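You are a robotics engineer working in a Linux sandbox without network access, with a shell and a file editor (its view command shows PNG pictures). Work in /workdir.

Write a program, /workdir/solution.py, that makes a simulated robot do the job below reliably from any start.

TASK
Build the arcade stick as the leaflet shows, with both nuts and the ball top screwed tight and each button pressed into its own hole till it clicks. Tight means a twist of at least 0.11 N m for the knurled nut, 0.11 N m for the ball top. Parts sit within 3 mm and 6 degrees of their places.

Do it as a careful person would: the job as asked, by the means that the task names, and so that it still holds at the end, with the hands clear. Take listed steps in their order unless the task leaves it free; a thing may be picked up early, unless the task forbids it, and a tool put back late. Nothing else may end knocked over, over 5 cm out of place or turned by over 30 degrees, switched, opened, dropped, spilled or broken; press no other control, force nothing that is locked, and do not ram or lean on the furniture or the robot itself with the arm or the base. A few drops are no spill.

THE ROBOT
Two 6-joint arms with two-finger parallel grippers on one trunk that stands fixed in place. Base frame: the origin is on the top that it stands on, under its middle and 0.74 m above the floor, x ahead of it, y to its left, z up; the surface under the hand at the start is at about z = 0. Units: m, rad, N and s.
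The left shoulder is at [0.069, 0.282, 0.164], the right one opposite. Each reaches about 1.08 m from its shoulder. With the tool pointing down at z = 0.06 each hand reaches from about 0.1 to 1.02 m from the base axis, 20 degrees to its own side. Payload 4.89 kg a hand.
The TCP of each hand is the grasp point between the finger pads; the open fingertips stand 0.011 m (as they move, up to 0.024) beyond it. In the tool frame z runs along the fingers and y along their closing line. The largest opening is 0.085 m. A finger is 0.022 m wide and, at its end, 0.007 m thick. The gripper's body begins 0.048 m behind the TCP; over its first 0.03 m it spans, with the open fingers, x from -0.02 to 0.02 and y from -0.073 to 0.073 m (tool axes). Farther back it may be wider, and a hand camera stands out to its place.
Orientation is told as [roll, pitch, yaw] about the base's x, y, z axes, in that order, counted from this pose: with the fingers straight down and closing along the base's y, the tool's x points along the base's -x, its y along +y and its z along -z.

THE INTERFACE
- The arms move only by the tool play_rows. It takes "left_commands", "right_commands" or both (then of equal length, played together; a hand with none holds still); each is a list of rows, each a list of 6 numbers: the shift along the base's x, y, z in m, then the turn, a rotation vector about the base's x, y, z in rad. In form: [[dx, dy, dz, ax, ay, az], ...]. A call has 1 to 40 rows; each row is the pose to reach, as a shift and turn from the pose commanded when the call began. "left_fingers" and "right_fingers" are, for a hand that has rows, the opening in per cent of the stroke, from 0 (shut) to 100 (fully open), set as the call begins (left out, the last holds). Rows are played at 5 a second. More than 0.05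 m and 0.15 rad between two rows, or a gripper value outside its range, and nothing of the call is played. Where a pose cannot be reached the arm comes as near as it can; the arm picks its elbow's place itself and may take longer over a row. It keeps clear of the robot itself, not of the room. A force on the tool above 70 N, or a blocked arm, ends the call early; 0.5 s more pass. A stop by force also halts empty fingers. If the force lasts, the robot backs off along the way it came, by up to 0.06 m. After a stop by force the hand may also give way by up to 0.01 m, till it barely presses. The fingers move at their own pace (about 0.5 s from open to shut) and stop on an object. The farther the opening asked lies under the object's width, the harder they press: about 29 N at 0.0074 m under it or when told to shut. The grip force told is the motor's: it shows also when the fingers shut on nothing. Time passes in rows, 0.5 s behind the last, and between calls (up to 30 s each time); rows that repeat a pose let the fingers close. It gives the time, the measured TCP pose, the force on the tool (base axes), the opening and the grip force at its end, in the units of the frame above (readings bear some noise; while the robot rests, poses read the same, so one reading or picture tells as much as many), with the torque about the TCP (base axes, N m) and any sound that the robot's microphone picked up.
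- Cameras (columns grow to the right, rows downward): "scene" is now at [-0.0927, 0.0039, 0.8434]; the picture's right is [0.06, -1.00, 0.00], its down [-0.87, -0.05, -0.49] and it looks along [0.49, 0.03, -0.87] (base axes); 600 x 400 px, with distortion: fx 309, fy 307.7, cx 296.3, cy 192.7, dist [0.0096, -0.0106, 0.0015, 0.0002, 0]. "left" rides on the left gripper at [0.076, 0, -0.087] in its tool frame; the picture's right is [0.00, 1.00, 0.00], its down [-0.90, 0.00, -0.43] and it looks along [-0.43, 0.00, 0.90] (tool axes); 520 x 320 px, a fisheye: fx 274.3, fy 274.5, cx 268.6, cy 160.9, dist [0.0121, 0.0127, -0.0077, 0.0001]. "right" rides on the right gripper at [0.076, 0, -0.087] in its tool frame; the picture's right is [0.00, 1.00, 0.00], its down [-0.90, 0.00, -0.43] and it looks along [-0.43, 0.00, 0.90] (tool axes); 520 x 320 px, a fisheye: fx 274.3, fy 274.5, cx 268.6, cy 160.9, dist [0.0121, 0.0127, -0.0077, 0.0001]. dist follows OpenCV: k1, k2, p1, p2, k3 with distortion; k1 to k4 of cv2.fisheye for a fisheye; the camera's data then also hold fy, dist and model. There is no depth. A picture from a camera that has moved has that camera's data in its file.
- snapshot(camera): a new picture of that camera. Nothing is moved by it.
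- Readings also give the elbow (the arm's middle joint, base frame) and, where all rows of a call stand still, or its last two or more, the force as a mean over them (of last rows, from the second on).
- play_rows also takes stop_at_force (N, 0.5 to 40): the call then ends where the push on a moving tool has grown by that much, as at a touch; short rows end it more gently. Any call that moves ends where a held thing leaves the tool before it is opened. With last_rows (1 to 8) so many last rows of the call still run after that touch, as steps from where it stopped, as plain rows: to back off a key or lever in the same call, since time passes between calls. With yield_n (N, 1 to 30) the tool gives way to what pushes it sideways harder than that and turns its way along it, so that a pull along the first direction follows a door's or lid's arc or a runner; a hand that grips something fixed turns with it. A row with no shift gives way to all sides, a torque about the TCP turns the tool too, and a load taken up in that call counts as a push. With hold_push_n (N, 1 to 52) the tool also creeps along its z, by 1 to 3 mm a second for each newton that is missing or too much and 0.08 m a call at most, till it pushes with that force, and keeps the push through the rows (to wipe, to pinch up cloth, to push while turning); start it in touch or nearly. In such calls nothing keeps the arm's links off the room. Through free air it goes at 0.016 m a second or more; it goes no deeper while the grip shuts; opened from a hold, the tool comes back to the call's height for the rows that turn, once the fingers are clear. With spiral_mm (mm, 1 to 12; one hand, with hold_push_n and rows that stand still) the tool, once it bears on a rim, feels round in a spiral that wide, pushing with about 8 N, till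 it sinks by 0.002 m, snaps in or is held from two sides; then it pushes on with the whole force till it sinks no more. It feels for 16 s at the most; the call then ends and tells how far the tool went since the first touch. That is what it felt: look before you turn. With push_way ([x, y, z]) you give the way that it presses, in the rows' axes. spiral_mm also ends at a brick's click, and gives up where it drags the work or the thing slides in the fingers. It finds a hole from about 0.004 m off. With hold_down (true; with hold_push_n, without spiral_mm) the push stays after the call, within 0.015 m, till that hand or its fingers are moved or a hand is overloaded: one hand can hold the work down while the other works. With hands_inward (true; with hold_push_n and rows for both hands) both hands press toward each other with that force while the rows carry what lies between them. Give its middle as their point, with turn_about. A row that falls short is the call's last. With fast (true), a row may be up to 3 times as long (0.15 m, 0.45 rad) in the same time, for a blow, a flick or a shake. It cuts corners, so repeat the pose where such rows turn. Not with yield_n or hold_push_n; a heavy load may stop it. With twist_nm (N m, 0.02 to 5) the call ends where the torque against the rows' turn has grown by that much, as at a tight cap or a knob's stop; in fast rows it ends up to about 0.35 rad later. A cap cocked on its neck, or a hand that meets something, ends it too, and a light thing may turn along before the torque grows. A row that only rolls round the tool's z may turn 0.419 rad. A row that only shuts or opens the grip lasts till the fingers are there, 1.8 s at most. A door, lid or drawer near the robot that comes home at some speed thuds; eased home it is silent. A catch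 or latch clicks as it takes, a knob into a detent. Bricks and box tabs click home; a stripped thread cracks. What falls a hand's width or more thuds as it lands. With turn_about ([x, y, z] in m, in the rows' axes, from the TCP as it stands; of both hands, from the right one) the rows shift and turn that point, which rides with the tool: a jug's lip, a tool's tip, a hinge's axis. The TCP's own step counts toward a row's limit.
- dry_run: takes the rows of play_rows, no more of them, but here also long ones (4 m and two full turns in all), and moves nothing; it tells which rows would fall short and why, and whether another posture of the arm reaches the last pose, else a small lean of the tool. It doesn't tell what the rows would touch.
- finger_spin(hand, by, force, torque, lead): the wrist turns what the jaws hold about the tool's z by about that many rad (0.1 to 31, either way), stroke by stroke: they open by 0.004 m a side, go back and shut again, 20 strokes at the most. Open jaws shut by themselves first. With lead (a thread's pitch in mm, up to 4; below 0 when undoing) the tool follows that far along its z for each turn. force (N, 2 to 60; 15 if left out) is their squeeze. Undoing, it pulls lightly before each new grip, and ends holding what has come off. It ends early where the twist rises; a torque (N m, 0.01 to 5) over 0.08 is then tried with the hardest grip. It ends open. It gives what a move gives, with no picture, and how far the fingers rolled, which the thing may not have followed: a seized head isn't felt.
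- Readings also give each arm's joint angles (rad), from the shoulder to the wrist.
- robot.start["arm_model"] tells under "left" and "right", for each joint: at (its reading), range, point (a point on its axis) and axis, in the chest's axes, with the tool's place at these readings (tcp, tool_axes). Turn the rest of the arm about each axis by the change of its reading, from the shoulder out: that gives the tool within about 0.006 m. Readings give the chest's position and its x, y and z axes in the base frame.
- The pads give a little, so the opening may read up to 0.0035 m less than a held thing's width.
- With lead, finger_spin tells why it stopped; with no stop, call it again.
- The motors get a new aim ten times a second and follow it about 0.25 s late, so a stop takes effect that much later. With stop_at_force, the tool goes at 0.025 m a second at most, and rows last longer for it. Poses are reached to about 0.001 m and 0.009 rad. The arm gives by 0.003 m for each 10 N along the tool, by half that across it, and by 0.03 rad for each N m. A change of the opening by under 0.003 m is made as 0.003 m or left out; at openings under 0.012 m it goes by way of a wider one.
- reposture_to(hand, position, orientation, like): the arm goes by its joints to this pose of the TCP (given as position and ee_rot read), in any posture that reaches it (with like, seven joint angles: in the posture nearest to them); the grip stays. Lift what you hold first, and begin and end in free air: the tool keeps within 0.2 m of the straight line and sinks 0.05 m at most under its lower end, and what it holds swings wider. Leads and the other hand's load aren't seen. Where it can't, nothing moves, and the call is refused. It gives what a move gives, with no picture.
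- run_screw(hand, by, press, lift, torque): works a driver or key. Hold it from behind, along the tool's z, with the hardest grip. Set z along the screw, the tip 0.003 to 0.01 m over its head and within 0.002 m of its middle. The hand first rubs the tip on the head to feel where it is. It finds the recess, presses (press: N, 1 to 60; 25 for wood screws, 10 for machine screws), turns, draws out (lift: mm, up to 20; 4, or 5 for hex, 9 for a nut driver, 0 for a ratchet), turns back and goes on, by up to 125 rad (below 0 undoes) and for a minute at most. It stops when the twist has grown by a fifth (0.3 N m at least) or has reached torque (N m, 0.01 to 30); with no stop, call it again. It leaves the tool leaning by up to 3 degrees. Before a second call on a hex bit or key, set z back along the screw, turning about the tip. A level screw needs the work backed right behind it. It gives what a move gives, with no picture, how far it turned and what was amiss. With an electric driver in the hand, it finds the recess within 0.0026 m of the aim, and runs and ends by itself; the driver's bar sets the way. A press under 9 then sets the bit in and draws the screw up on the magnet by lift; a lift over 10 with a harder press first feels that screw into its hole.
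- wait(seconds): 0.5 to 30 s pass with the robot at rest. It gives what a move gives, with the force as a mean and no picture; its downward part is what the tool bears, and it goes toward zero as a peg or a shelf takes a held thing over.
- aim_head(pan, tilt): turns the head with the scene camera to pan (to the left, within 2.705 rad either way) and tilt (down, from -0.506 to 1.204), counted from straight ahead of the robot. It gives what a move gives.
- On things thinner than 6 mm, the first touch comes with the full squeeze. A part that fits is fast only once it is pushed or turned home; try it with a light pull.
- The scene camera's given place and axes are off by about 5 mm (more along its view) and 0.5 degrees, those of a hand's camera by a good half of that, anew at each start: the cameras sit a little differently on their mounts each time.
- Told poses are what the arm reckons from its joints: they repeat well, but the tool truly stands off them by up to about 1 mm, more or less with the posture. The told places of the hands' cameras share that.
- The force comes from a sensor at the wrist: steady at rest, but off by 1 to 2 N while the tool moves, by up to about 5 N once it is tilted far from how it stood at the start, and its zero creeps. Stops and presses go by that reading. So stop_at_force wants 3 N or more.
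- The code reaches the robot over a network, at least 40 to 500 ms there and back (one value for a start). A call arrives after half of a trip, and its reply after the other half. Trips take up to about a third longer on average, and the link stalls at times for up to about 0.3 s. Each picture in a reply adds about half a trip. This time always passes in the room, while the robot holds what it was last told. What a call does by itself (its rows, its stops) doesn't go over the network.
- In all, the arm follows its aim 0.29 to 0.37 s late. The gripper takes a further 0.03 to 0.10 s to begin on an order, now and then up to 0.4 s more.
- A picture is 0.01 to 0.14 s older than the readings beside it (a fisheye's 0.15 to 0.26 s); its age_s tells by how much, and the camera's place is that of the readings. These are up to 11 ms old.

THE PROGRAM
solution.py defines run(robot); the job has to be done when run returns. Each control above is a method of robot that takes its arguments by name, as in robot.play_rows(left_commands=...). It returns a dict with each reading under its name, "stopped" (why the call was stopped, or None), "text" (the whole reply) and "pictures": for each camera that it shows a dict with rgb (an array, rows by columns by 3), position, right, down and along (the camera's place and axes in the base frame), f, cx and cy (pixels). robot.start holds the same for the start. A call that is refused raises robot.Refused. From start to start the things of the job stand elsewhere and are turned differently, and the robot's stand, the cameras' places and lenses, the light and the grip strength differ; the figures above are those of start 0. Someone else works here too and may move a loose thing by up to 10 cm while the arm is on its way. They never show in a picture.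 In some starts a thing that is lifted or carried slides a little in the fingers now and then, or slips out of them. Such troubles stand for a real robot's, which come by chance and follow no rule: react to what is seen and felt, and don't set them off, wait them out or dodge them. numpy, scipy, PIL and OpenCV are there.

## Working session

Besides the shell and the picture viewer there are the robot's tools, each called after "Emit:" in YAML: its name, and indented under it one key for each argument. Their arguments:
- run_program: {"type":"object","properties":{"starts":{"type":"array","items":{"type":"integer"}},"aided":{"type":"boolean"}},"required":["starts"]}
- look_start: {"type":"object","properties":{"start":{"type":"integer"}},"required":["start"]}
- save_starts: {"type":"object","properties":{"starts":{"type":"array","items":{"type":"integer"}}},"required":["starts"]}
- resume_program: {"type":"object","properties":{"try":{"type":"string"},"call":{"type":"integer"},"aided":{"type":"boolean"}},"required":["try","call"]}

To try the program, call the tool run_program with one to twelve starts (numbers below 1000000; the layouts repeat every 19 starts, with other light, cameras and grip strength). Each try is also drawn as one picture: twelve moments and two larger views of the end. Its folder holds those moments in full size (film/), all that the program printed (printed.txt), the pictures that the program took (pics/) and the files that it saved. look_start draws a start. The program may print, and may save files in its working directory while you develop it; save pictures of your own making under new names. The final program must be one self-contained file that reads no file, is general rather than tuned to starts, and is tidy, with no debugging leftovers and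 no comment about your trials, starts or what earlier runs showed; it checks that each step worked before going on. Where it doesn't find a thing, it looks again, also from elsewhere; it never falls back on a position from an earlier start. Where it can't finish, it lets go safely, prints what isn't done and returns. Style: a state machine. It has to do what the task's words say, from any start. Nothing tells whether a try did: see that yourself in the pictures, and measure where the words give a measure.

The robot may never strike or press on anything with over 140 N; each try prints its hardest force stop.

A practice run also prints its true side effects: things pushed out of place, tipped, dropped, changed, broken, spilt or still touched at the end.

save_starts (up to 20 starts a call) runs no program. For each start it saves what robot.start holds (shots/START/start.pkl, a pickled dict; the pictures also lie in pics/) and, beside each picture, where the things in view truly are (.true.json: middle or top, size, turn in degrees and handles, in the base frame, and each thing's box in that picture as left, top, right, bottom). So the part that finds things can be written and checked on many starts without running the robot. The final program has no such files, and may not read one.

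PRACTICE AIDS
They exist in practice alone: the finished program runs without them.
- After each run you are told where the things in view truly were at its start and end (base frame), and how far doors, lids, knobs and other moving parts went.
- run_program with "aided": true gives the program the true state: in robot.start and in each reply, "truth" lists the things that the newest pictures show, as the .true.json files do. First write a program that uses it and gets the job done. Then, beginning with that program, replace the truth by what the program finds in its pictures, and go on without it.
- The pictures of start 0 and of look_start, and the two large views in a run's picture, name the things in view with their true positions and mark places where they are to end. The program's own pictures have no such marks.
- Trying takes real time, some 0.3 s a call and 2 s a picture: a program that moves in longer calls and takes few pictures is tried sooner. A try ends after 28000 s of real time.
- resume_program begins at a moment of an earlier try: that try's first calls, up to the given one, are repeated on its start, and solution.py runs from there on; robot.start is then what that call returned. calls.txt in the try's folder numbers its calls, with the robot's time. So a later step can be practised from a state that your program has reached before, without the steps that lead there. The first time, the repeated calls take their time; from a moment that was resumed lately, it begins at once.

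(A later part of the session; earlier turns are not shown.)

Emit:
run_program:
  starts: [13318,13303,13300,13301,13302,13304,13306,13307,13308,13309,13312,13314]

```text
start 13318: the program ran to its end; ended at 1686 s after 686 calls; force stops 0; side effects: none; picture: runs/051_start13318/film.png
truly, at the start (base frame, m): arcade stick case middle [0.32, -0.1, 0.034], turned -90.0 degrees; lever unit middle [0.335, 0.101, 0.041], turned -31.0 degrees; shaft cover middle [0.206, 0.249, 0.02], turned -90.0 degrees; dust washer middle [0.33, 0.2, 0.018], turned -90.0 degrees; knurled nut middle [0.201, 0.101, 0.012], turned 69.0 degrees; knurled nut middle [0.191, 0.162, 0.012], turned -20.0 degrees; ball top middle [0.43, 0.226, 0.021], turned 8.0 degrees; small start button middle [0.436, -0.227, 0.019], turned -151.0 degrees; green arcade button middle [0.397, -0.429, 0.019], turned 143.0 degrees; yellow arcade button middle [0.32, -0.285, 0.019], turned -90.0 degrees; red arcade button middle [0.202, -0.338, 0.019], turned -46.0 degrees; blue arcade button middle [0.245, -0.285, 0.019], turned -90.0 degrees; orange arcade button middle [0.343, -0.43, 0.019], turned 85.0 degrees; arcade stick leaflet middle [0.575, -0.1, 0.133], turned -90.0 degrees; grey job tray middle [0.32, -0.1, 0.011], turned -90.0 degrees; microfibre cloth middle [0.403, 0.372, 0.019], its own corners [[0.393, 0.439, 0.001], [0.293, 0.373, 0.01], [0.329, 0.351, 0.049], [0.546, 0.372, 0.001]], 28% lying open
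truly, at the end (base frame, m): arcade stick case middle [0.319, -0.099, 0.034], turned -89.0 degrees; lever unit middle [0.309, -0.037, 0.059], turned -89.0 degrees; shaft cover middle [0.309, -0.036, 0.071], turned -80.0 degrees; dust washer middle [0.309, -0.035, 0.057], turned -79.0 degrees; knurled nut middle [0.35, -0.037, 0.062], turned 94.0 degrees; knurled nut middle [0.27, -0.038, 0.062], turned -14.0 degrees; ball top middle [0.309, -0.037, 0.104], turned 54.0 degrees; small start button middle [0.377, -0.094, 0.047], turned -125.0 degrees; green arcade button middle [0.327, -0.121, 0.047], turned -157.0 degrees; yellow arcade button middle [0.339, -0.158, 0.047], turned -61.0 degrees; red arcade button middle [0.336, -0.195, 0.047], turned -67.0 degrees; white arcade button middle [0.288, -0.121, 0.047], turned -173.0 degrees; blue arcade button middle [0.3, -0.158, 0.047], turned -67.0 degrees; orange arcade button middle [0.297, -0.195, 0.047], turned 131.0 degrees; microfibre cloth middle [0.403, 0.372, 0.019], its own corners [[0.393, 0.439, 0.001], [0.293, 0.373, 0.01], [0.329, 0.351, 0.049], [0.546, 0.372, 0.001]], 28% lying open; arcade stick leaflet middle [0.575, -0.1, 0.133], turned -90.0 degrees
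pick: the fingers closed to 0.0 mm on the ball top
The arcade stick is built.

start 13303: the program ran to its end; ended at 1553 s after 719 calls; force stops 0; side effects: none; picture: runs/051_start13303/film.png
truly, at the start (base frame, m): arcade stick case middle [0.359, 0.02, 0.034], turned -180.0 degrees; lever unit middle [0.42, 0.15, 0.041], turned -90.0 degrees; shaft cover middle [0.234, 0.275, 0.02], turned 35.0 degrees; dust washer middle [0.381, 0.248, 0.018], turned -87.0 degrees; knurled nut middle [0.3, 0.135, 0.012], turned -90.0 degrees; knurled nut middle [0.283, 0.298, 0.012], turned 132.0 degrees; ball top middle [0.315, 0.241, 0.022], turned -99.0 degrees; small start button middle [0.351, -0.16, 0.019], turned 0.0 degrees; green arcade button middle [0.486, -0.34, 0.019], turned -25.0 degrees; yellow arcade button middle [0.431, -0.103, 0.019], turned -87.0 degrees; red arcade button middle [0.165, -0.299, 0.014], turned 75.0 degrees; white arcade button middle [0.206, -0.451, 0.014], turned -164.0 degrees; blue arcade button middle [0.295, -0.235, 0.019], turned -90.0 degrees; orange arcade button middle [0.407, -0.323, 0.019], turned 148.0 degrees; arcade stick leaflet middle [0.625, -0.05, 0.133], turned -90.0 degrees; microfibre cloth middle [0.453, 0.422, 0.019], its own corners [[0.443, 0.489, 0.001], [0.343, 0.423, 0.01], [0.379, 0.401, 0.049], [0.596, 0.422, 0.001]], 28% lying open
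truly, at the end (base frame, m): arcade stick case middle [0.359, 0.021, 0.034], turned -179.0 degrees; lever unit middle [0.421, 0.029, 0.059], turned -179.0 degrees; shaft cover middle [0.421, 0.029, 0.071], turned -36.0 degrees; dust washer middle [0.422, 0.03, 0.057], turned -168.0 degrees; knurled nut middle [0.42, 0.069, 0.062], turned -104.0 degrees; knurled nut middle [0.421, -0.011, 0.062], turned 125.0 degrees; ball top middle [0.421, 0.029, 0.104], turned 162.0 degrees; small start button middle [0.363, -0.037, 0.047], turned 10.0 degrees; green arcade button middle [0.337, 0.012, 0.047], turned 23.0 degrees; yellow arcade button middle [0.3, 0.0, 0.047], turned -99.0 degrees; red arcade button middle [0.263, 0.004, 0.047], turned 77.0 degrees; white arcade button middle [0.336, 0.051, 0.047], turned -103.0 degrees; blue arcade button middle [0.299, 0.039, 0.047], turned -53.0 degrees; orange arcade button middle [0.262, 0.043, 0.047], turned -153.0 degrees; microfibre cloth middle [0.453, 0.422, 0.019], its own corners [[0.443, 0.489, 0.001], [0.343, 0.423, 0.01], [0.379, 0.401, 0.049], [0.596, 0.422, 0.001]], 28% lying open; grey job tray middle [0.37, -0.05, 0.011], turned -90.0 degrees
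The arcade stick is built.

start 13300: the program ran to its end; ended at 1348 s after 551 calls; force stops 0; side effects: none; picture: runs/051_start13300/film.png
truly, at the start (base frame, m): arcade stick case middle [0.363, 0.0, 0.034], turned -91.0 degrees; lever unit middle [0.43, 0.214, 0.041], turned 72.0 degrees; shaft cover middle [0.285, 0.328, 0.02], turned -167.0 degrees; dust washer middle [0.376, 0.3, 0.018], turned -91.0 degrees; knurled nut middle [0.25, 0.185, 0.012], turned -116.0 degrees; knurled nut middle [0.25, 0.257, 0.012], turned -145.0 degrees; ball top middle [0.435, 0.313, 0.021], turned -19.0 degrees; small start button middle [0.489, 0.035, 0.019], turned -68.0 degrees; green arcade button middle [0.464, -0.312, 0.019], turned 59.0 degrees; yellow arcade button middle [0.36, -0.185, 0.019], turned -91.0 degrees; red arcade button middle [0.249, -0.235, 0.019], turned 115.0 degrees; white arcade button middle [0.241, -0.301, 0.019], turned 163.0 degrees; blue arcade button middle [0.285, -0.184, 0.019], turned -91.0 degrees; orange arcade button middle [0.39, -0.31, 0.019], turned 143.0 degrees; arcade stick leaflet middle [0.625, 0.0, 0.133], turned -90.0 degrees; microfibre cloth middle [0.453, 0.472, 0.019], its own corners [[0.443, 0.539, 0.001], [0.343, 0.473, 0.01], [0.379, 0.451, 0.049], [0.596, 0.472, 0.001]], 28% lying open
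truly, at the end (base frame, m): arcade stick case middle [0.361, 0.001, 0.034], turned -90.0 degrees; lever unit middle [0.353, 0.063, 0.059], turned 90.0 degrees; shaft cover middle [0.353, 0.063, 0.071], turned -177.0 degrees; dust washer middle [0.353, 0.062, 0.057], turned -98.0 degrees; knurled nut middle [0.313, 0.063, 0.062], turned -100.0 degrees; knurled nut middle [0.393, 0.063, 0.062], turned -146.0 degrees; ball top middle [0.353, 0.063, 0.104], turned -8.0 degrees; small start button middle [0.419, 0.005, 0.047], turned -68.0 degrees; green arcade button middle [0.369, -0.021, 0.047], turned 99.0 degrees; yellow arcade button middle [0.381, -0.058, 0.047], turned -71.0 degrees; red arcade button middle [0.377, -0.095, 0.047], turned 134.0 degrees; white arcade button middle [0.33, -0.021, 0.047], turned -142.0 degrees; blue arcade button middle [0.342, -0.058, 0.047], turned -81.0 degrees; orange arcade button middle [0.338, -0.095, 0.047], turned 173.0 degrees; microfibre cloth middle [0.453, 0.472, 0.019], its own corners [[0.443, 0.539, 0.001], [0.343, 0.473, 0.01], [0.379, 0.451, 0.049], [0.596, 0.472, 0.001]], 28% lying open; grey job tray middle [0.363, 0.0, 0.011], turned -91.0 degrees
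The arcade stick is built.

start 13301: the program ran to its end; ended at 1376 s after 607 calls; force stops 0; side effects: none; picture: runs/051_start13301/film.png
truly, at the start (base frame, m): arcade stick case middle [0.37, 0.05, 0.034], turned -90.0 degrees; lever unit middle [0.42, 0.25, 0.041], turned -90.0 degrees; shaft cover middle [0.222, 0.437, 0.015], turned 95.0 degrees; dust washer middle [0.38, 0.35, 0.018], turned -90.0 degrees; knurled nut middle [0.271, 0.26, 0.012], turned 93.0 degrees; knurled nut middle [0.244, 0.353, 0.012], turned -91.0 degrees; ball top middle [0.487, 0.369, 0.021], turned -14.0 degrees; small start button middle [0.493, -0.05, 0.019], turned 59.0 degrees; green arcade button middle [0.42, -0.291, 0.019], turned -146.0 degrees; yellow arcade button middle [0.37, -0.135, 0.019], turned -90.0 degrees; red arcade button middle [0.295, -0.199, 0.019], turned -90.0 degrees; white arcade button middle [0.122, -0.255, 0.014], turned -104.0 degrees; blue arcade button middle [0.26, -0.134, 0.019], turned 89.0 degrees; orange arcade button middle [0.48, -0.254, 0.019], turned -170.0 degrees; arcade stick leaflet middle [0.625, 0.05, 0.133], turned -90.0 degrees; microfibre cloth middle [0.453, 0.522, 0.019], its own corners [[0.443, 0.589, 0.001], [0.343, 0.523, 0.01], [0.379, 0.501, 0.049], [0.596, 0.522, 0.001]], 28% lying open
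truly, at the end (base frame, m): arcade stick case middle [0.367, 0.052, 0.034], turned -89.0 degrees; lever unit middle [0.358, 0.113, 0.059], turned -89.0 degrees; shaft cover middle [0.358, 0.113, 0.071], turned 93.0 degrees; dust washer middle [0.358, 0.113, 0.057], turned -99.0 degrees; knurled nut middle [0.318, 0.113, 0.062], turned -96.0 degrees; knurled nut middle [0.398, 0.114, 0.062], turned -124.0 degrees; ball top middle [0.358, 0.113, 0.104], turned -19.0 degrees; small start button middle [0.425, 0.057, 0.047], turned 68.0 degrees; green arcade button middle [0.376, 0.03, 0.047], turned -102.0 degrees; yellow arcade button middle [0.389, -0.007, 0.047], turned -81.0 degrees; red arcade button middle [0.385, -0.044, 0.047], turned -80.0 degrees; white arcade button middle [0.337, 0.029, 0.047], turned -74.0 degrees; blue arcade button middle [0.35, -0.008, 0.047], turned 104.0 degrees; orange arcade button middle [0.346, -0.045, 0.047], turned -141.0 degrees; microfibre cloth middle [0.453, 0.522, 0.019], its own corners [[0.443, 0.589, 0.001], [0.343, 0.523, 0.01], [0.379, 0.501, 0.049], [0.596, 0.522, 0.001]], 28% lying open; grey job tray middle [0.37, 0.05, 0.011], turned -90.0 degrees
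The arcade stick is built.

start 13302: the program ran to its end; ended at 1460 s after 592 calls; force stops 0; side effects: none; picture: runs/051_start13302/film.png
truly, at the start (base frame, m): arcade stick case middle [0.32, 0.0, 0.034], turned -90.0 degrees; lever unit middle [0.367, 0.175, 0.041], turned 92.0 degrees; shaft cover middle [0.187, 0.243, 0.02], turned 69.0 degrees; dust washer middle [0.33, 0.3, 0.018], turned -90.0 degrees; knurled nut middle [0.218, 0.192, 0.012], turned 23.0 degrees; knurled nut middle [0.27, 0.262, 0.012], turned -99.0 degrees; ball top middle [0.445, 0.298, 0.021], turned 146.0 degrees; small start button middle [0.387, -0.19, 0.019], turned -100.0 degrees; green arcade button middle [0.372, -0.303, 0.019], turned -35.0 degrees; yellow arcade button middle [0.32, -0.185, 0.019], turned -90.0 degrees; red arcade button middle [0.189, -0.256, 0.019], turned -124.0 degrees; white arcade button middle [0.245, -0.389, 0.014], turned 8.0 degrees; blue arcade button middle [0.224, -0.188, 0.019], turned 57.0 degrees; orange arcade button middle [0.444, -0.325, 0.019], turned 63.0 degrees; arcade stick leaflet middle [0.575, 0.0, 0.133], turned -90.0 degrees; microfibre cloth middle [0.403, 0.472, 0.019], its own corners [[0.393, 0.539, 0.001], [0.293, 0.473, 0.01], [0.329, 0.451, 0.049], [0.546, 0.472, 0.001]], 28% lying open
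truly, at the end (base frame, m): arcade stick case middle [0.318, 0.002, 0.034], turned -89.0 degrees; lever unit middle [0.309, 0.064, 0.059], turned 91.0 degrees; shaft cover middle [0.309, 0.063, 0.071], turned 89.0 degrees; dust washer middle [0.309, 0.063, 0.057], turned -100.0 degrees; knurled nut middle [0.349, 0.065, 0.062], turned 38.0 degrees; knurled nut middle [0.269, 0.063, 0.062], turned 82.0 degrees; ball top middle [0.309, 0.064, 0.104], turned 94.0 degrees; small start button middle [0.376, 0.007, 0.047], turned -83.0 degrees; green arcade button middle [0.326, -0.02, 0.047], turned 20.0 degrees; yellow arcade button middle [0.339, -0.057, 0.047], turned -79.0 degrees; red arcade button middle [0.336, -0.094, 0.047], turned -104.0 degrees; white arcade button middle [0.287, -0.021, 0.047], turned 51.0 degrees; blue arcade button middle [0.3, -0.057, 0.047], turned 68.0 degrees; orange arcade button middle [0.297, -0.094, 0.047], turned 104.0 degrees; microfibre cloth middle [0.403, 0.472, 0.019], its own corners [[0.393, 0.539, 0.001], [0.293, 0.473, 0.01], [0.329, 0.451, 0.049], [0.546, 0.472, 0.001]], 28% lying open; grey job tray middle [0.32, 0.0, 0.011], turned -90.0 degrees
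The arcade stick is built.

start 13304: the program ran to its end; ended at 1422 s after 651 calls; force stops 0; side effects: none; picture: runs/051_start13304/film.png
truly, at the start (base frame, m): arcade stick case middle [0.362, -0.098, 0.034], turned -177.0 degrees; lever unit middle [0.42, 0.1, 0.041], turned -90.0 degrees; shaft cover middle [0.255, 0.194, 0.02], turned 167.0 degrees; dust washer middle [0.38, 0.2, 0.018], turned -90.0 degrees; knurled nut middle [0.279, 0.086, 0.012], turned -55.0 degrees; knurled nut middle [0.233, 0.126, 0.012], turned 57.0 degrees; ball top middle [0.367, 0.337, 0.017], turned 5.0 degrees; small start button middle [0.473, -0.271, 0.019], turned 141.0 degrees; green arcade button middle [0.474, -0.333, 0.019], turned -16.0 degrees; yellow arcade button middle [0.419, -0.269, 0.019], turned 9.0 degrees; red arcade button middle [0.253, -0.347, 0.019], turned 23.0 degrees; white arcade button middle [0.315, -0.531, 0.014], turned -54.0 degrees; blue arcade button middle [0.269, -0.287, 0.019], turned 23.0 degrees; orange arcade button middle [0.473, -0.401, 0.019], turned -154.0 degrees; arcade stick leaflet middle [0.625, -0.1, 0.133], turned -90.0 degrees; grey job tray middle [0.37, -0.1, 0.011], turned -90.0 degrees
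truly, at the end (base frame, m): arcade stick case middle [0.362, -0.096, 0.034], turned -176.0 degrees; lever unit middle [0.423, -0.083, 0.059], turned -176.0 degrees; shaft cover middle [0.423, -0.084, 0.071], turned 110.0 degrees; dust washer middle [0.423, -0.084, 0.057], turned -155.0 degrees; knurled nut middle [0.42, -0.043, 0.062], turned -111.0 degrees; knurled nut middle [0.426, -0.123, 0.062], turned -57.0 degrees; ball top middle [0.423, -0.083, 0.104], turned -179.0 degrees; small start button middle [0.37, -0.153, 0.047], turned 161.0 degrees; green arcade button middle [0.34, -0.105, 0.047], turned 14.0 degrees; yellow arcade button middle [0.304, -0.12, 0.047], turned 29.0 degrees; red arcade button middle [0.267, -0.119, 0.047], turned 83.0 degrees; white arcade button middle [0.337, -0.067, 0.047], turned 29.0 degrees; blue arcade button middle [0.301, -0.081, 0.047], turned 54.0 degrees; orange arcade button middle [0.264, -0.08, 0.047], turned -100.0 degrees; microfibre cloth middle [0.453, 0.372, 0.019], its own corners [[0.443, 0.439, 0.001], [0.342, 0.375, 0.011], [0.379, 0.352, 0.049], [0.596, 0.372, 0.001]], 29% lying open; grey job tray middle [0.37, -0.1, 0.011], turned -90.0 degrees
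The arcade stick is built.

start 13306: the program ran to its end; ended at 1369 s after 615 calls; force stops 0; side effects: none; picture: runs/051_start13306/film.png
truly, at the start (base frame, m): arcade stick case middle [0.37, -0.05, 0.034], turned -90.0 degrees; lever unit middle [0.46, 0.147, 0.041], turned 3.0 degrees; shaft cover middle [0.317, 0.345, 0.015], turned -160.0 degrees; dust washer middle [0.38, 0.25, 0.018], turned -90.0 degrees; knurled nut middle [0.322, 0.172, 0.012], turned 37.0 degrees; knurled nut middle [0.16, 0.176, 0.007], turned 132.0 degrees; ball top middle [0.43, 0.242, 0.022], turned 87.0 degrees; small start button middle [0.419, -0.25, 0.019], turned -54.0 degrees; green arcade button middle [0.455, -0.327, 0.019], turned 3.0 degrees; yellow arcade button middle [0.492, -0.096, 0.019], turned 100.0 degrees; red arcade button middle [0.295, -0.299, 0.019], turned -90.0 degrees; white arcade button middle [0.312, -0.379, 0.019], turned 89.0 degrees; blue arcade button middle [0.295, -0.235, 0.019], turned -90.0 degrees; orange arcade button middle [0.345, -0.321, 0.019], turned -2.0 degrees; arcade stick leaflet middle [0.625, -0.05, 0.133], turned -90.0 degrees; grey job tray middle [0.37, -0.05, 0.011], turned -90.0 degrees
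truly, at the end (base frame, m): arcade stick case middle [0.367, -0.048, 0.034], turned -89.0 degrees; lever unit middle [0.359, 0.014, 0.059], turned 91.0 degrees; shaft cover middle [0.359, 0.015, 0.071], turned -179.0 degrees; dust washer middle [0.359, 0.015, 0.057], turned -89.0 degrees; knurled nut middle [0.399, 0.014, 0.062], turned 44.0 degrees; knurled nut middle [0.319, 0.013, 0.062], turned 134.0 degrees; ball top middle [0.359, 0.014, 0.104], turned 137.0 degrees; small start button middle [0.425, -0.043, 0.047], turned -23.0 degrees; green arcade button middle [0.376, -0.07, 0.047], turned 43.0 degrees; yellow arcade button middle [0.388, -0.107, 0.047], turned 110.0 degrees; red arcade button middle [0.385, -0.144, 0.047], turned -60.0 degrees; white arcade button middle [0.337, -0.07, 0.047], turned 149.0 degrees; blue arcade button middle [0.349, -0.107, 0.047], turned -70.0 degrees; orange arcade button middle [0.346, -0.144, 0.047], turned 35.0 degrees; microfibre cloth middle [0.453, 0.422, 0.019], its own corners [[0.443, 0.489, 0.001], [0.343, 0.423, 0.01], [0.379, 0.401, 0.049], [0.596, 0.422, 0.001]], 28% lying open; grey job tray middle [0.37, -0.05, 0.011], turned -90.0 degrees
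The arcade stick is built.

start 13307: the program ran to its end; ended at 1343 s after 591 calls; force stops 0; side effects: none; picture: runs/051_start13307/film.png
truly, at the start (base frame, m): arcade stick case middle [0.37, 0.0, 0.034], turned -90.0 degrees; lever unit middle [0.469, 0.218, 0.041], turned 176.0 degrees; shaft cover middle [0.262, 0.296, 0.02], turned 123.0 degrees; dust washer middle [0.38, 0.3, 0.018], turned -90.0 degrees; knurled nut middle [0.164, 0.196, 0.007], turned -105.0 degrees; knurled nut middle [0.309, 0.224, 0.012], turned -76.0 degrees; ball top middle [0.478, 0.341, 0.021], turned 23.0 degrees; small start button middle [0.485, -0.19, 0.019], turned -114.0 degrees; green arcade button middle [0.343, -0.34, 0.019], turned -84.0 degrees; yellow arcade button middle [0.498, -0.099, 0.019], turned 0.0 degrees; red arcade button middle [0.269, -0.247, 0.019], turned -169.0 degrees; white arcade button middle [0.204, -0.385, 0.014], turned 67.0 degrees; blue arcade button middle [0.295, -0.185, 0.019], turned -90.0 degrees; orange arcade button middle [0.415, -0.282, 0.019], turned -39.0 degrees; arcade stick leaflet middle [0.625, 0.0, 0.133], turned -90.0 degrees; microfibre cloth middle [0.453, 0.472, 0.019], its own corners [[0.443, 0.539, 0.001], [0.343, 0.473, 0.01], [0.379, 0.451, 0.049], [0.596, 0.472, 0.001]], 28% lying open
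truly, at the end (base frame, m): arcade stick case middle [0.368, 0.0, 0.034], turned -89.0 degrees; lever unit middle [0.358, 0.061, 0.059], turned 91.0 degrees; shaft cover middle [0.358, 0.061, 0.071], turned 123.0 degrees; dust washer middle [0.359, 0.062, 0.057], turned -98.0 degrees; knurled nut middle [0.399, 0.062, 0.062], turned 138.0 degrees; knurled nut middle [0.319, 0.061, 0.062], turned -71.0 degrees; ball top middle [0.358, 0.061, 0.104], turned 120.0 degrees; small start button middle [0.426, 0.005, 0.047], turned -96.0 degrees; green arcade button middle [0.376, -0.022, 0.047], turned -41.0 degrees; yellow arcade button middle [0.389, -0.059, 0.047], turned 10.0 degrees; red arcade button middle [0.385, -0.096, 0.047], turned -149.0 degrees; white arcade button middle [0.337, -0.023, 0.047], turned 114.0 degrees; blue arcade button middle [0.35, -0.059, 0.047], turned -81.0 degrees; orange arcade button middle [0.346, -0.097, 0.047], turned -8.0 degrees; microfibre cloth middle [0.453, 0.472, 0.019], its own corners [[0.443, 0.539, 0.001], [0.343, 0.473, 0.01], [0.379, 0.451, 0.049], [0.596, 0.472, 0.001]], 28% lying open; grey job tray middle [0.37, 0.0, 0.011], turned -90.0 degrees
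pick: the left arm stopped short (stopped in row 4 (left hand): the held thing left the tool; the commanded pose is now the measured one)
The arcade stick is built.

start 13308: the program ran to its end; ended at 1419 s after 639 calls; force stops 0; side effects: none; picture: runs/051_start13308/film.png
truly, at the start (base frame, m): arcade stick case middle [0.32, -0.05, 0.034], turned -90.0 degrees; lever unit middle [0.323, 0.167, 0.041], turned 0.0 degrees; shaft cover middle [0.16, 0.297, 0.015], turned -144.0 degrees; dust washer middle [0.33, 0.25, 0.018], turned -90.0 degrees; knurled nut middle [0.25, 0.135, 0.012], turned -90.0 degrees; knurled nut middle [0.267, 0.292, 0.012], turned 180.0 degrees; ball top middle [0.44, 0.274, 0.021], turned -27.0 degrees; small start button middle [0.412, -0.27, 0.019], turned 100.0 degrees; green arcade button middle [0.413, -0.32, 0.019], turned -84.0 degrees; yellow arcade button middle [0.412, -0.216, 0.019], turned 173.0 degrees; red arcade button middle [0.245, -0.299, 0.019], turned -90.0 degrees; white arcade button middle [0.245, -0.363, 0.019], turned -90.0 degrees; blue arcade button middle [0.214, -0.24, 0.019], turned 160.0 degrees; orange arcade button middle [0.343, -0.332, 0.019], turned -72.0 degrees; arcade stick leaflet middle [0.575, -0.05, 0.133], turned -90.0 degrees; microfibre cloth middle [0.403, 0.422, 0.019], its own corners [[0.393, 0.489, 0.001], [0.293, 0.423, 0.01], [0.329, 0.401, 0.049], [0.546, 0.422, 0.001]], 28% lying open
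truly, at the end (base frame, m): arcade stick case middle [0.318, -0.047, 0.034], turned -89.0 degrees; lever unit middle [0.309, 0.016, 0.059], turned 91.0 degrees; shaft cover middle [0.309, 0.016, 0.071], turned -92.0 degrees; dust washer middle [0.309, 0.016, 0.057], turned -89.0 degrees; knurled nut middle [0.349, 0.016, 0.062], turned -54.0 degrees; knurled nut middle [0.269, 0.015, 0.062], turned 74.0 degrees; ball top middle [0.309, 0.016, 0.104], turned -23.0 degrees; small start button middle [0.376, -0.042, 0.047], turned 131.0 degrees; green arcade button middle [0.326, -0.069, 0.047], turned -4.0 degrees; yellow arcade button middle [0.339, -0.105, 0.047], turned -114.0 degrees; red arcade button middle [0.335, -0.142, 0.047], turned -55.0 degrees; white arcade button middle [0.287, -0.069, 0.047], turned -25.0 degrees; blue arcade button middle [0.3, -0.106, 0.047], turned 180.0 degrees; orange arcade button middle [0.296, -0.143, 0.047], turned -33.0 degrees; microfibre cloth middle [0.403, 0.422, 0.019], its own corners [[0.393, 0.489, 0.001], [0.293, 0.423, 0.01], [0.329, 0.401, 0.049], [0.546, 0.422, 0.001]], 28% lying open; grey job tray middle [0.32, -0.05, 0.011], turned -90.0 degrees
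The arcade stick is built.

start 13309: the program ran to its end; ended at 1415 s after 603 calls; force stops 0; side effects: none; picture: runs/051_start13309/film.png
truly, at the start (base frame, m): arcade stick case middle [0.37, -0.1, 0.034], turned -90.0 degrees; lever unit middle [0.455, 0.121, 0.041], turned 5.0 degrees; shaft cover middle [0.292, 0.292, 0.015], turned 112.0 degrees; dust washer middle [0.38, 0.2, 0.018], turned -90.0 degrees; knurled nut middle [0.249, 0.086, 0.012], turned 39.0 degrees; knurled nut middle [0.165, 0.15, 0.007], turned -110.0 degrees; ball top middle [0.464, 0.24, 0.021], turned 105.0 degrees; small start button middle [0.488, -0.113, 0.019], turned -100.0 degrees; green arcade button middle [0.346, -0.422, 0.019], turned 85.0 degrees; yellow arcade button middle [0.37, -0.285, 0.019], turned -90.0 degrees; red arcade button middle [0.241, -0.324, 0.019], turned 87.0 degrees; blue arcade button middle [0.295, -0.285, 0.019], turned -90.0 degrees; orange arcade button middle [0.456, -0.397, 0.019], turned -109.0 degrees; arcade stick leaflet middle [0.625, -0.1, 0.133], turned -90.0 degrees; microfibre cloth middle [0.453, 0.372, 0.019], its own corners [[0.443, 0.439, 0.001], [0.343, 0.373, 0.01], [0.379, 0.351, 0.049], [0.596, 0.372, 0.001]], 28% lying open; grey job tray middle [0.37, -0.1, 0.011], turned -90.0 degrees
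truly, at the end (base frame, m): arcade stick case middle [0.369, -0.098, 0.034], turned -89.0 degrees; lever unit middle [0.36, -0.037, 0.059], turned 91.0 degrees; shaft cover middle [0.36, -0.037, 0.071], turned 113.0 degrees; dust washer middle [0.36, -0.037, 0.057], turned -80.0 degrees; knurled nut middle [0.32, -0.037, 0.062], turned 31.0 degrees; knurled nut middle [0.4, -0.036, 0.062], turned -88.0 degrees; ball top middle [0.36, -0.037, 0.104], turned 122.0 degrees; small start button middle [0.427, -0.094, 0.047], turned -90.0 degrees; green arcade button middle [0.377, -0.12, 0.047], turned 143.0 degrees; yellow arcade button middle [0.389, -0.157, 0.047], turned -75.0 degrees; red arcade button middle [0.386, -0.194, 0.047], turned 112.0 degrees; white arcade button middle [0.338, -0.121, 0.047], turned 44.0 degrees; blue arcade button middle [0.35, -0.158, 0.047], turned -75.0 degrees; orange arcade button middle [0.347, -0.195, 0.047], turned -74.0 degrees; microfibre cloth middle [0.453, 0.372, 0.019], its own corners [[0.443, 0.439, 0.001], [0.343, 0.373, 0.01], [0.379, 0.351, 0.049], [0.596, 0.372, 0.001]], 28% lying open; grey job tray middle [0.37, -0.1, 0.011], turned -90.0 degrees
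The arcade stick is built.

start 13312: the program ran to its end; ended at 1563 s after 692 calls; force stops 0; side effects: none; picture: runs/051_start13312/film.png
truly, at the start (base frame, m): arcade stick case middle [0.37, 0.0, 0.034], turned -90.0 degrees; lever unit middle [0.427, 0.174, 0.041], turned 93.0 degrees; shaft cover middle [0.274, 0.332, 0.02], turned -56.0 degrees; dust washer middle [0.38, 0.3, 0.018], turned -90.0 degrees; knurled nut middle [0.3, 0.185, 0.012], turned -90.0 degrees; knurled nut middle [0.211, 0.271, 0.007], turned -34.0 degrees; ball top middle [0.57, 0.319, 0.017], turned -135.0 degrees; small start button middle [0.448, -0.215, 0.019], turned -90.0 degrees; green arcade button middle [0.486, -0.317, 0.019], turned -179.0 degrees; yellow arcade button middle [0.396, -0.19, 0.019], turned -109.0 degrees; red arcade button middle [0.248, -0.278, 0.019], turned 21.0 degrees; white arcade button middle [0.216, -0.401, 0.014], turned 93.0 degrees; blue arcade button middle [0.241, -0.186, 0.019], turned 61.0 degrees; orange arcade button middle [0.426, -0.307, 0.019], turned 127.0 degrees; arcade stick leaflet middle [0.625, 0.0, 0.133], turned -90.0 degrees; microfibre cloth middle [0.453, 0.472, 0.019], its own corners [[0.443, 0.539, 0.001], [0.343, 0.473, 0.01], [0.379, 0.451, 0.049], [0.596, 0.472, 0.001]], 28% lying open
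truly, at the end (base frame, m): arcade stick case middle [0.368, 0.001, 0.034], turned -89.0 degrees; lever unit middle [0.358, 0.063, 0.059], turned 91.0 degrees; shaft cover middle [0.358, 0.063, 0.071], turned -85.0 degrees; dust washer middle [0.359, 0.063, 0.057], turned -99.0 degrees; knurled nut middle [0.319, 0.062, 0.062], turned 125.0 degrees; knurled nut middle [0.399, 0.063, 0.062], turned -60.0 degrees; ball top middle [0.358, 0.063, 0.104], turned -137.0 degrees; small start button middle [0.426, 0.006, 0.047], turned -70.0 degrees; green arcade button middle [0.376, -0.021, 0.047], turned -142.0 degrees; yellow arcade button middle [0.389, -0.058, 0.047], turned -89.0 degrees; red arcade button middle [0.385, -0.095, 0.047], turned 50.0 degrees; white arcade button middle [0.337, -0.022, 0.047], turned 132.0 degrees; blue arcade button middle [0.35, -0.058, 0.047], turned 70.0 degrees; orange arcade button middle [0.346, -0.095, 0.047], turned 142.0 degrees; microfibre cloth middle [0.453, 0.472, 0.019], its own corners [[0.443, 0.539, 0.001], [0.343, 0.473, 0.01], [0.379, 0.451, 0.049], [0.596, 0.472, 0.001]], 28% lying open; grey job tray middle [0.37, 0.0, 0.011], turned -90.0 degrees
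pick: the fingers closed to 0.0 mm on the orange button
The arcade stick is built.

start 13314: the program ran to its end; ended at 1587 s after 615 calls; force stops 0; side effects: none; picture: runs/051_start13314/film.png
truly, at the start (base frame, m): arcade stick case middle [0.37, 0.0, 0.034], turned -90.0 degrees; lever unit middle [0.42, 0.2, 0.041], turned -90.0 degrees; shaft cover middle [0.237, 0.284, 0.02], turned 130.0 degrees; dust washer middle [0.38, 0.3, 0.018], turned -90.0 degrees; knurled nut middle [0.3, 0.185, 0.012], turned -90.0 degrees; knurled nut middle [0.226, 0.418, 0.007], turned -10.0 degrees; ball top middle [0.483, 0.359, 0.027], turned 127.0 degrees; small start button middle [0.482, -0.161, 0.019], turned 21.0 degrees; green arcade button middle [0.406, -0.305, 0.019], turned -153.0 degrees; yellow arcade button middle [0.375, -0.202, 0.019], turned -104.0 degrees; red arcade button middle [0.241, -0.245, 0.019], turned -69.0 degrees; white arcade button middle [0.244, -0.426, 0.014], turned 32.0 degrees; blue arcade button middle [0.268, -0.189, 0.019], turned 19.0 degrees; orange arcade button middle [0.494, -0.292, 0.019], turned -171.0 degrees; arcade stick leaflet middle [0.625, 0.0, 0.133], turned -90.0 degrees; microfibre cloth middle [0.453, 0.472, 0.019], its own corners [[0.443, 0.539, 0.001], [0.343, 0.473, 0.01], [0.379, 0.451, 0.049], [0.596, 0.472, 0.001]], 28% lying open
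truly, at the end (base frame, m): arcade stick case middle [0.368, 0.002, 0.034], turned -89.0 degrees; lever unit middle [0.359, 0.064, 0.059], turned -89.0 degrees; shaft cover middle [0.359, 0.064, 0.071], turned 131.0 degrees; dust washer middle [0.359, 0.064, 0.057], turned -98.0 degrees; knurled nut middle [0.319, 0.063, 0.062], turned -53.0 degrees; knurled nut middle [0.399, 0.065, 0.062], turned -13.0 degrees; ball top middle [0.359, 0.064, 0.104], turned -176.0 degrees; small start button middle [0.426, 0.007, 0.047], turned 44.0 degrees; green arcade button middle [0.376, -0.02, 0.047], turned -112.0 degrees; yellow arcade button middle [0.389, -0.056, 0.047], turned -83.0 degrees; red arcade button middle [0.386, -0.093, 0.047], turned -50.0 degrees; white arcade button middle [0.337, -0.02, 0.047], turned 72.0 degrees; blue arcade button middle [0.35, -0.057, 0.047], turned 29.0 degrees; orange arcade button middle [0.347, -0.094, 0.047], turned -141.0 degrees; microfibre cloth middle [0.453, 0.472, 0.019], its own corners [[0.443, 0.539, 0.001], [0.343, 0.473, 0.01], [0.379, 0.451, 0.049], [0.596, 0.472, 0.001]], 28% lying open; grey job tray middle [0.37, 0.0, 0.011], turned -90.0 degrees
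pick: the fingers closed to 0.0 mm on the start button
The arcade stick is built.
```

```bash
cd /workdir; md5sum solution.py; ls runs/051_start13307; cat runs/051_start13307/printed.txt
```

```text
d470d9922ae16ab7477dd65e82824f62  solution.py
calls.txt
film
film.png
pics
printed.txt
solution.py
pick: the left arm stopped short (stopped in row 4 (left hand): the held thing left the tool; the commanded pose is now the measured one)
The arcade stick is built.
```

View /workdir/runs/051_start13307/film.png

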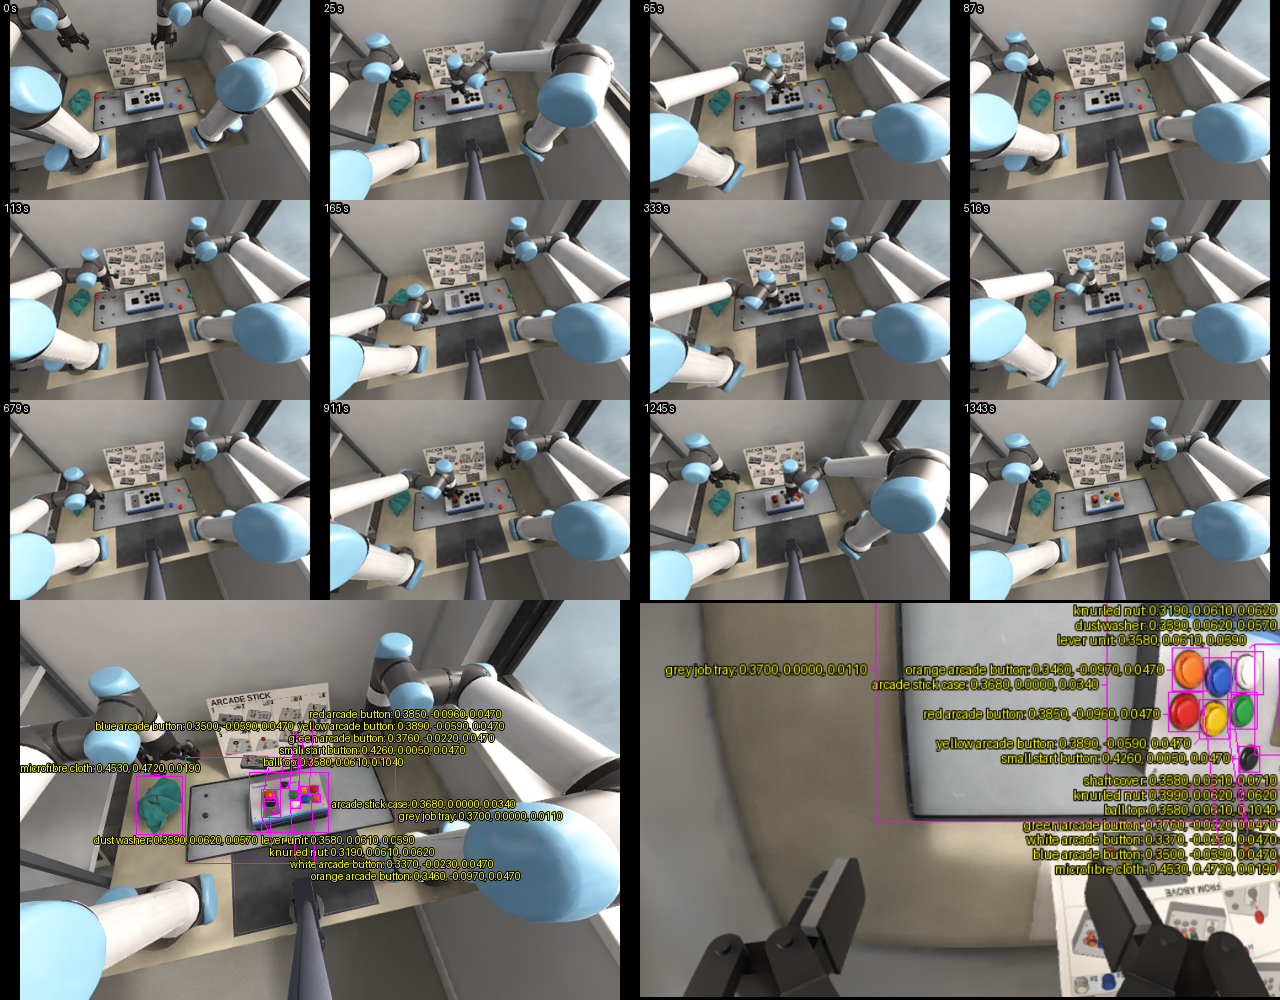

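```bash
cd /workdir && md5sum solution.py && wc -l solution.py && python3 -m py_compile solution.py && echo compiled && ls -d runs/051_* && for d in runs/051_*; do echo "== $d"; cat $d/printed.txt | tail -n 8; done
```

```text
d470d9922ae16ab7477dd65e82824f62  solution.py
1947 solution.py
compiled
runs/051_start13300
runs/051_start13301
runs/051_start13302
runs/051_start13303
runs/051_start13304
runs/051_start13306
runs/051_start13307
runs/051_start13308
runs/051_start13309
runs/051_start13312
runs/051_start13314
runs/051_start13318
== runs/051_start13300
The arcade stick is built.
== runs/051_start13301
The arcade stick is built.
== runs/051_start13302
The arcade stick is built.
== runs/051_start13303
The arcade stick is built.
== runs/051_start13304
The arcade stick is built.
== runs/051_start13306
The arcade stick is built.
== runs/051_start13307
pick: the left arm stopped short (stopped in row 4 (left hand): the held thing left the tool; the commanded pose is now the measured one)
The arcade stick is built.
== runs/051_start13308
The arcade stick is built.
== runs/051_start13309
The arcade stick is built.
== runs/051_start13312
pick: the fingers closed to 0.0 mm on the orange button
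The arcade stick is built.
== runs/051_start13314
pick: the fingers closed to 0.0 mm on the start button
The arcade stick is built.
== runs/051_start13318
pick: the fingers closed to 0.0 mm on the ball top
The arcade stick is built.
```

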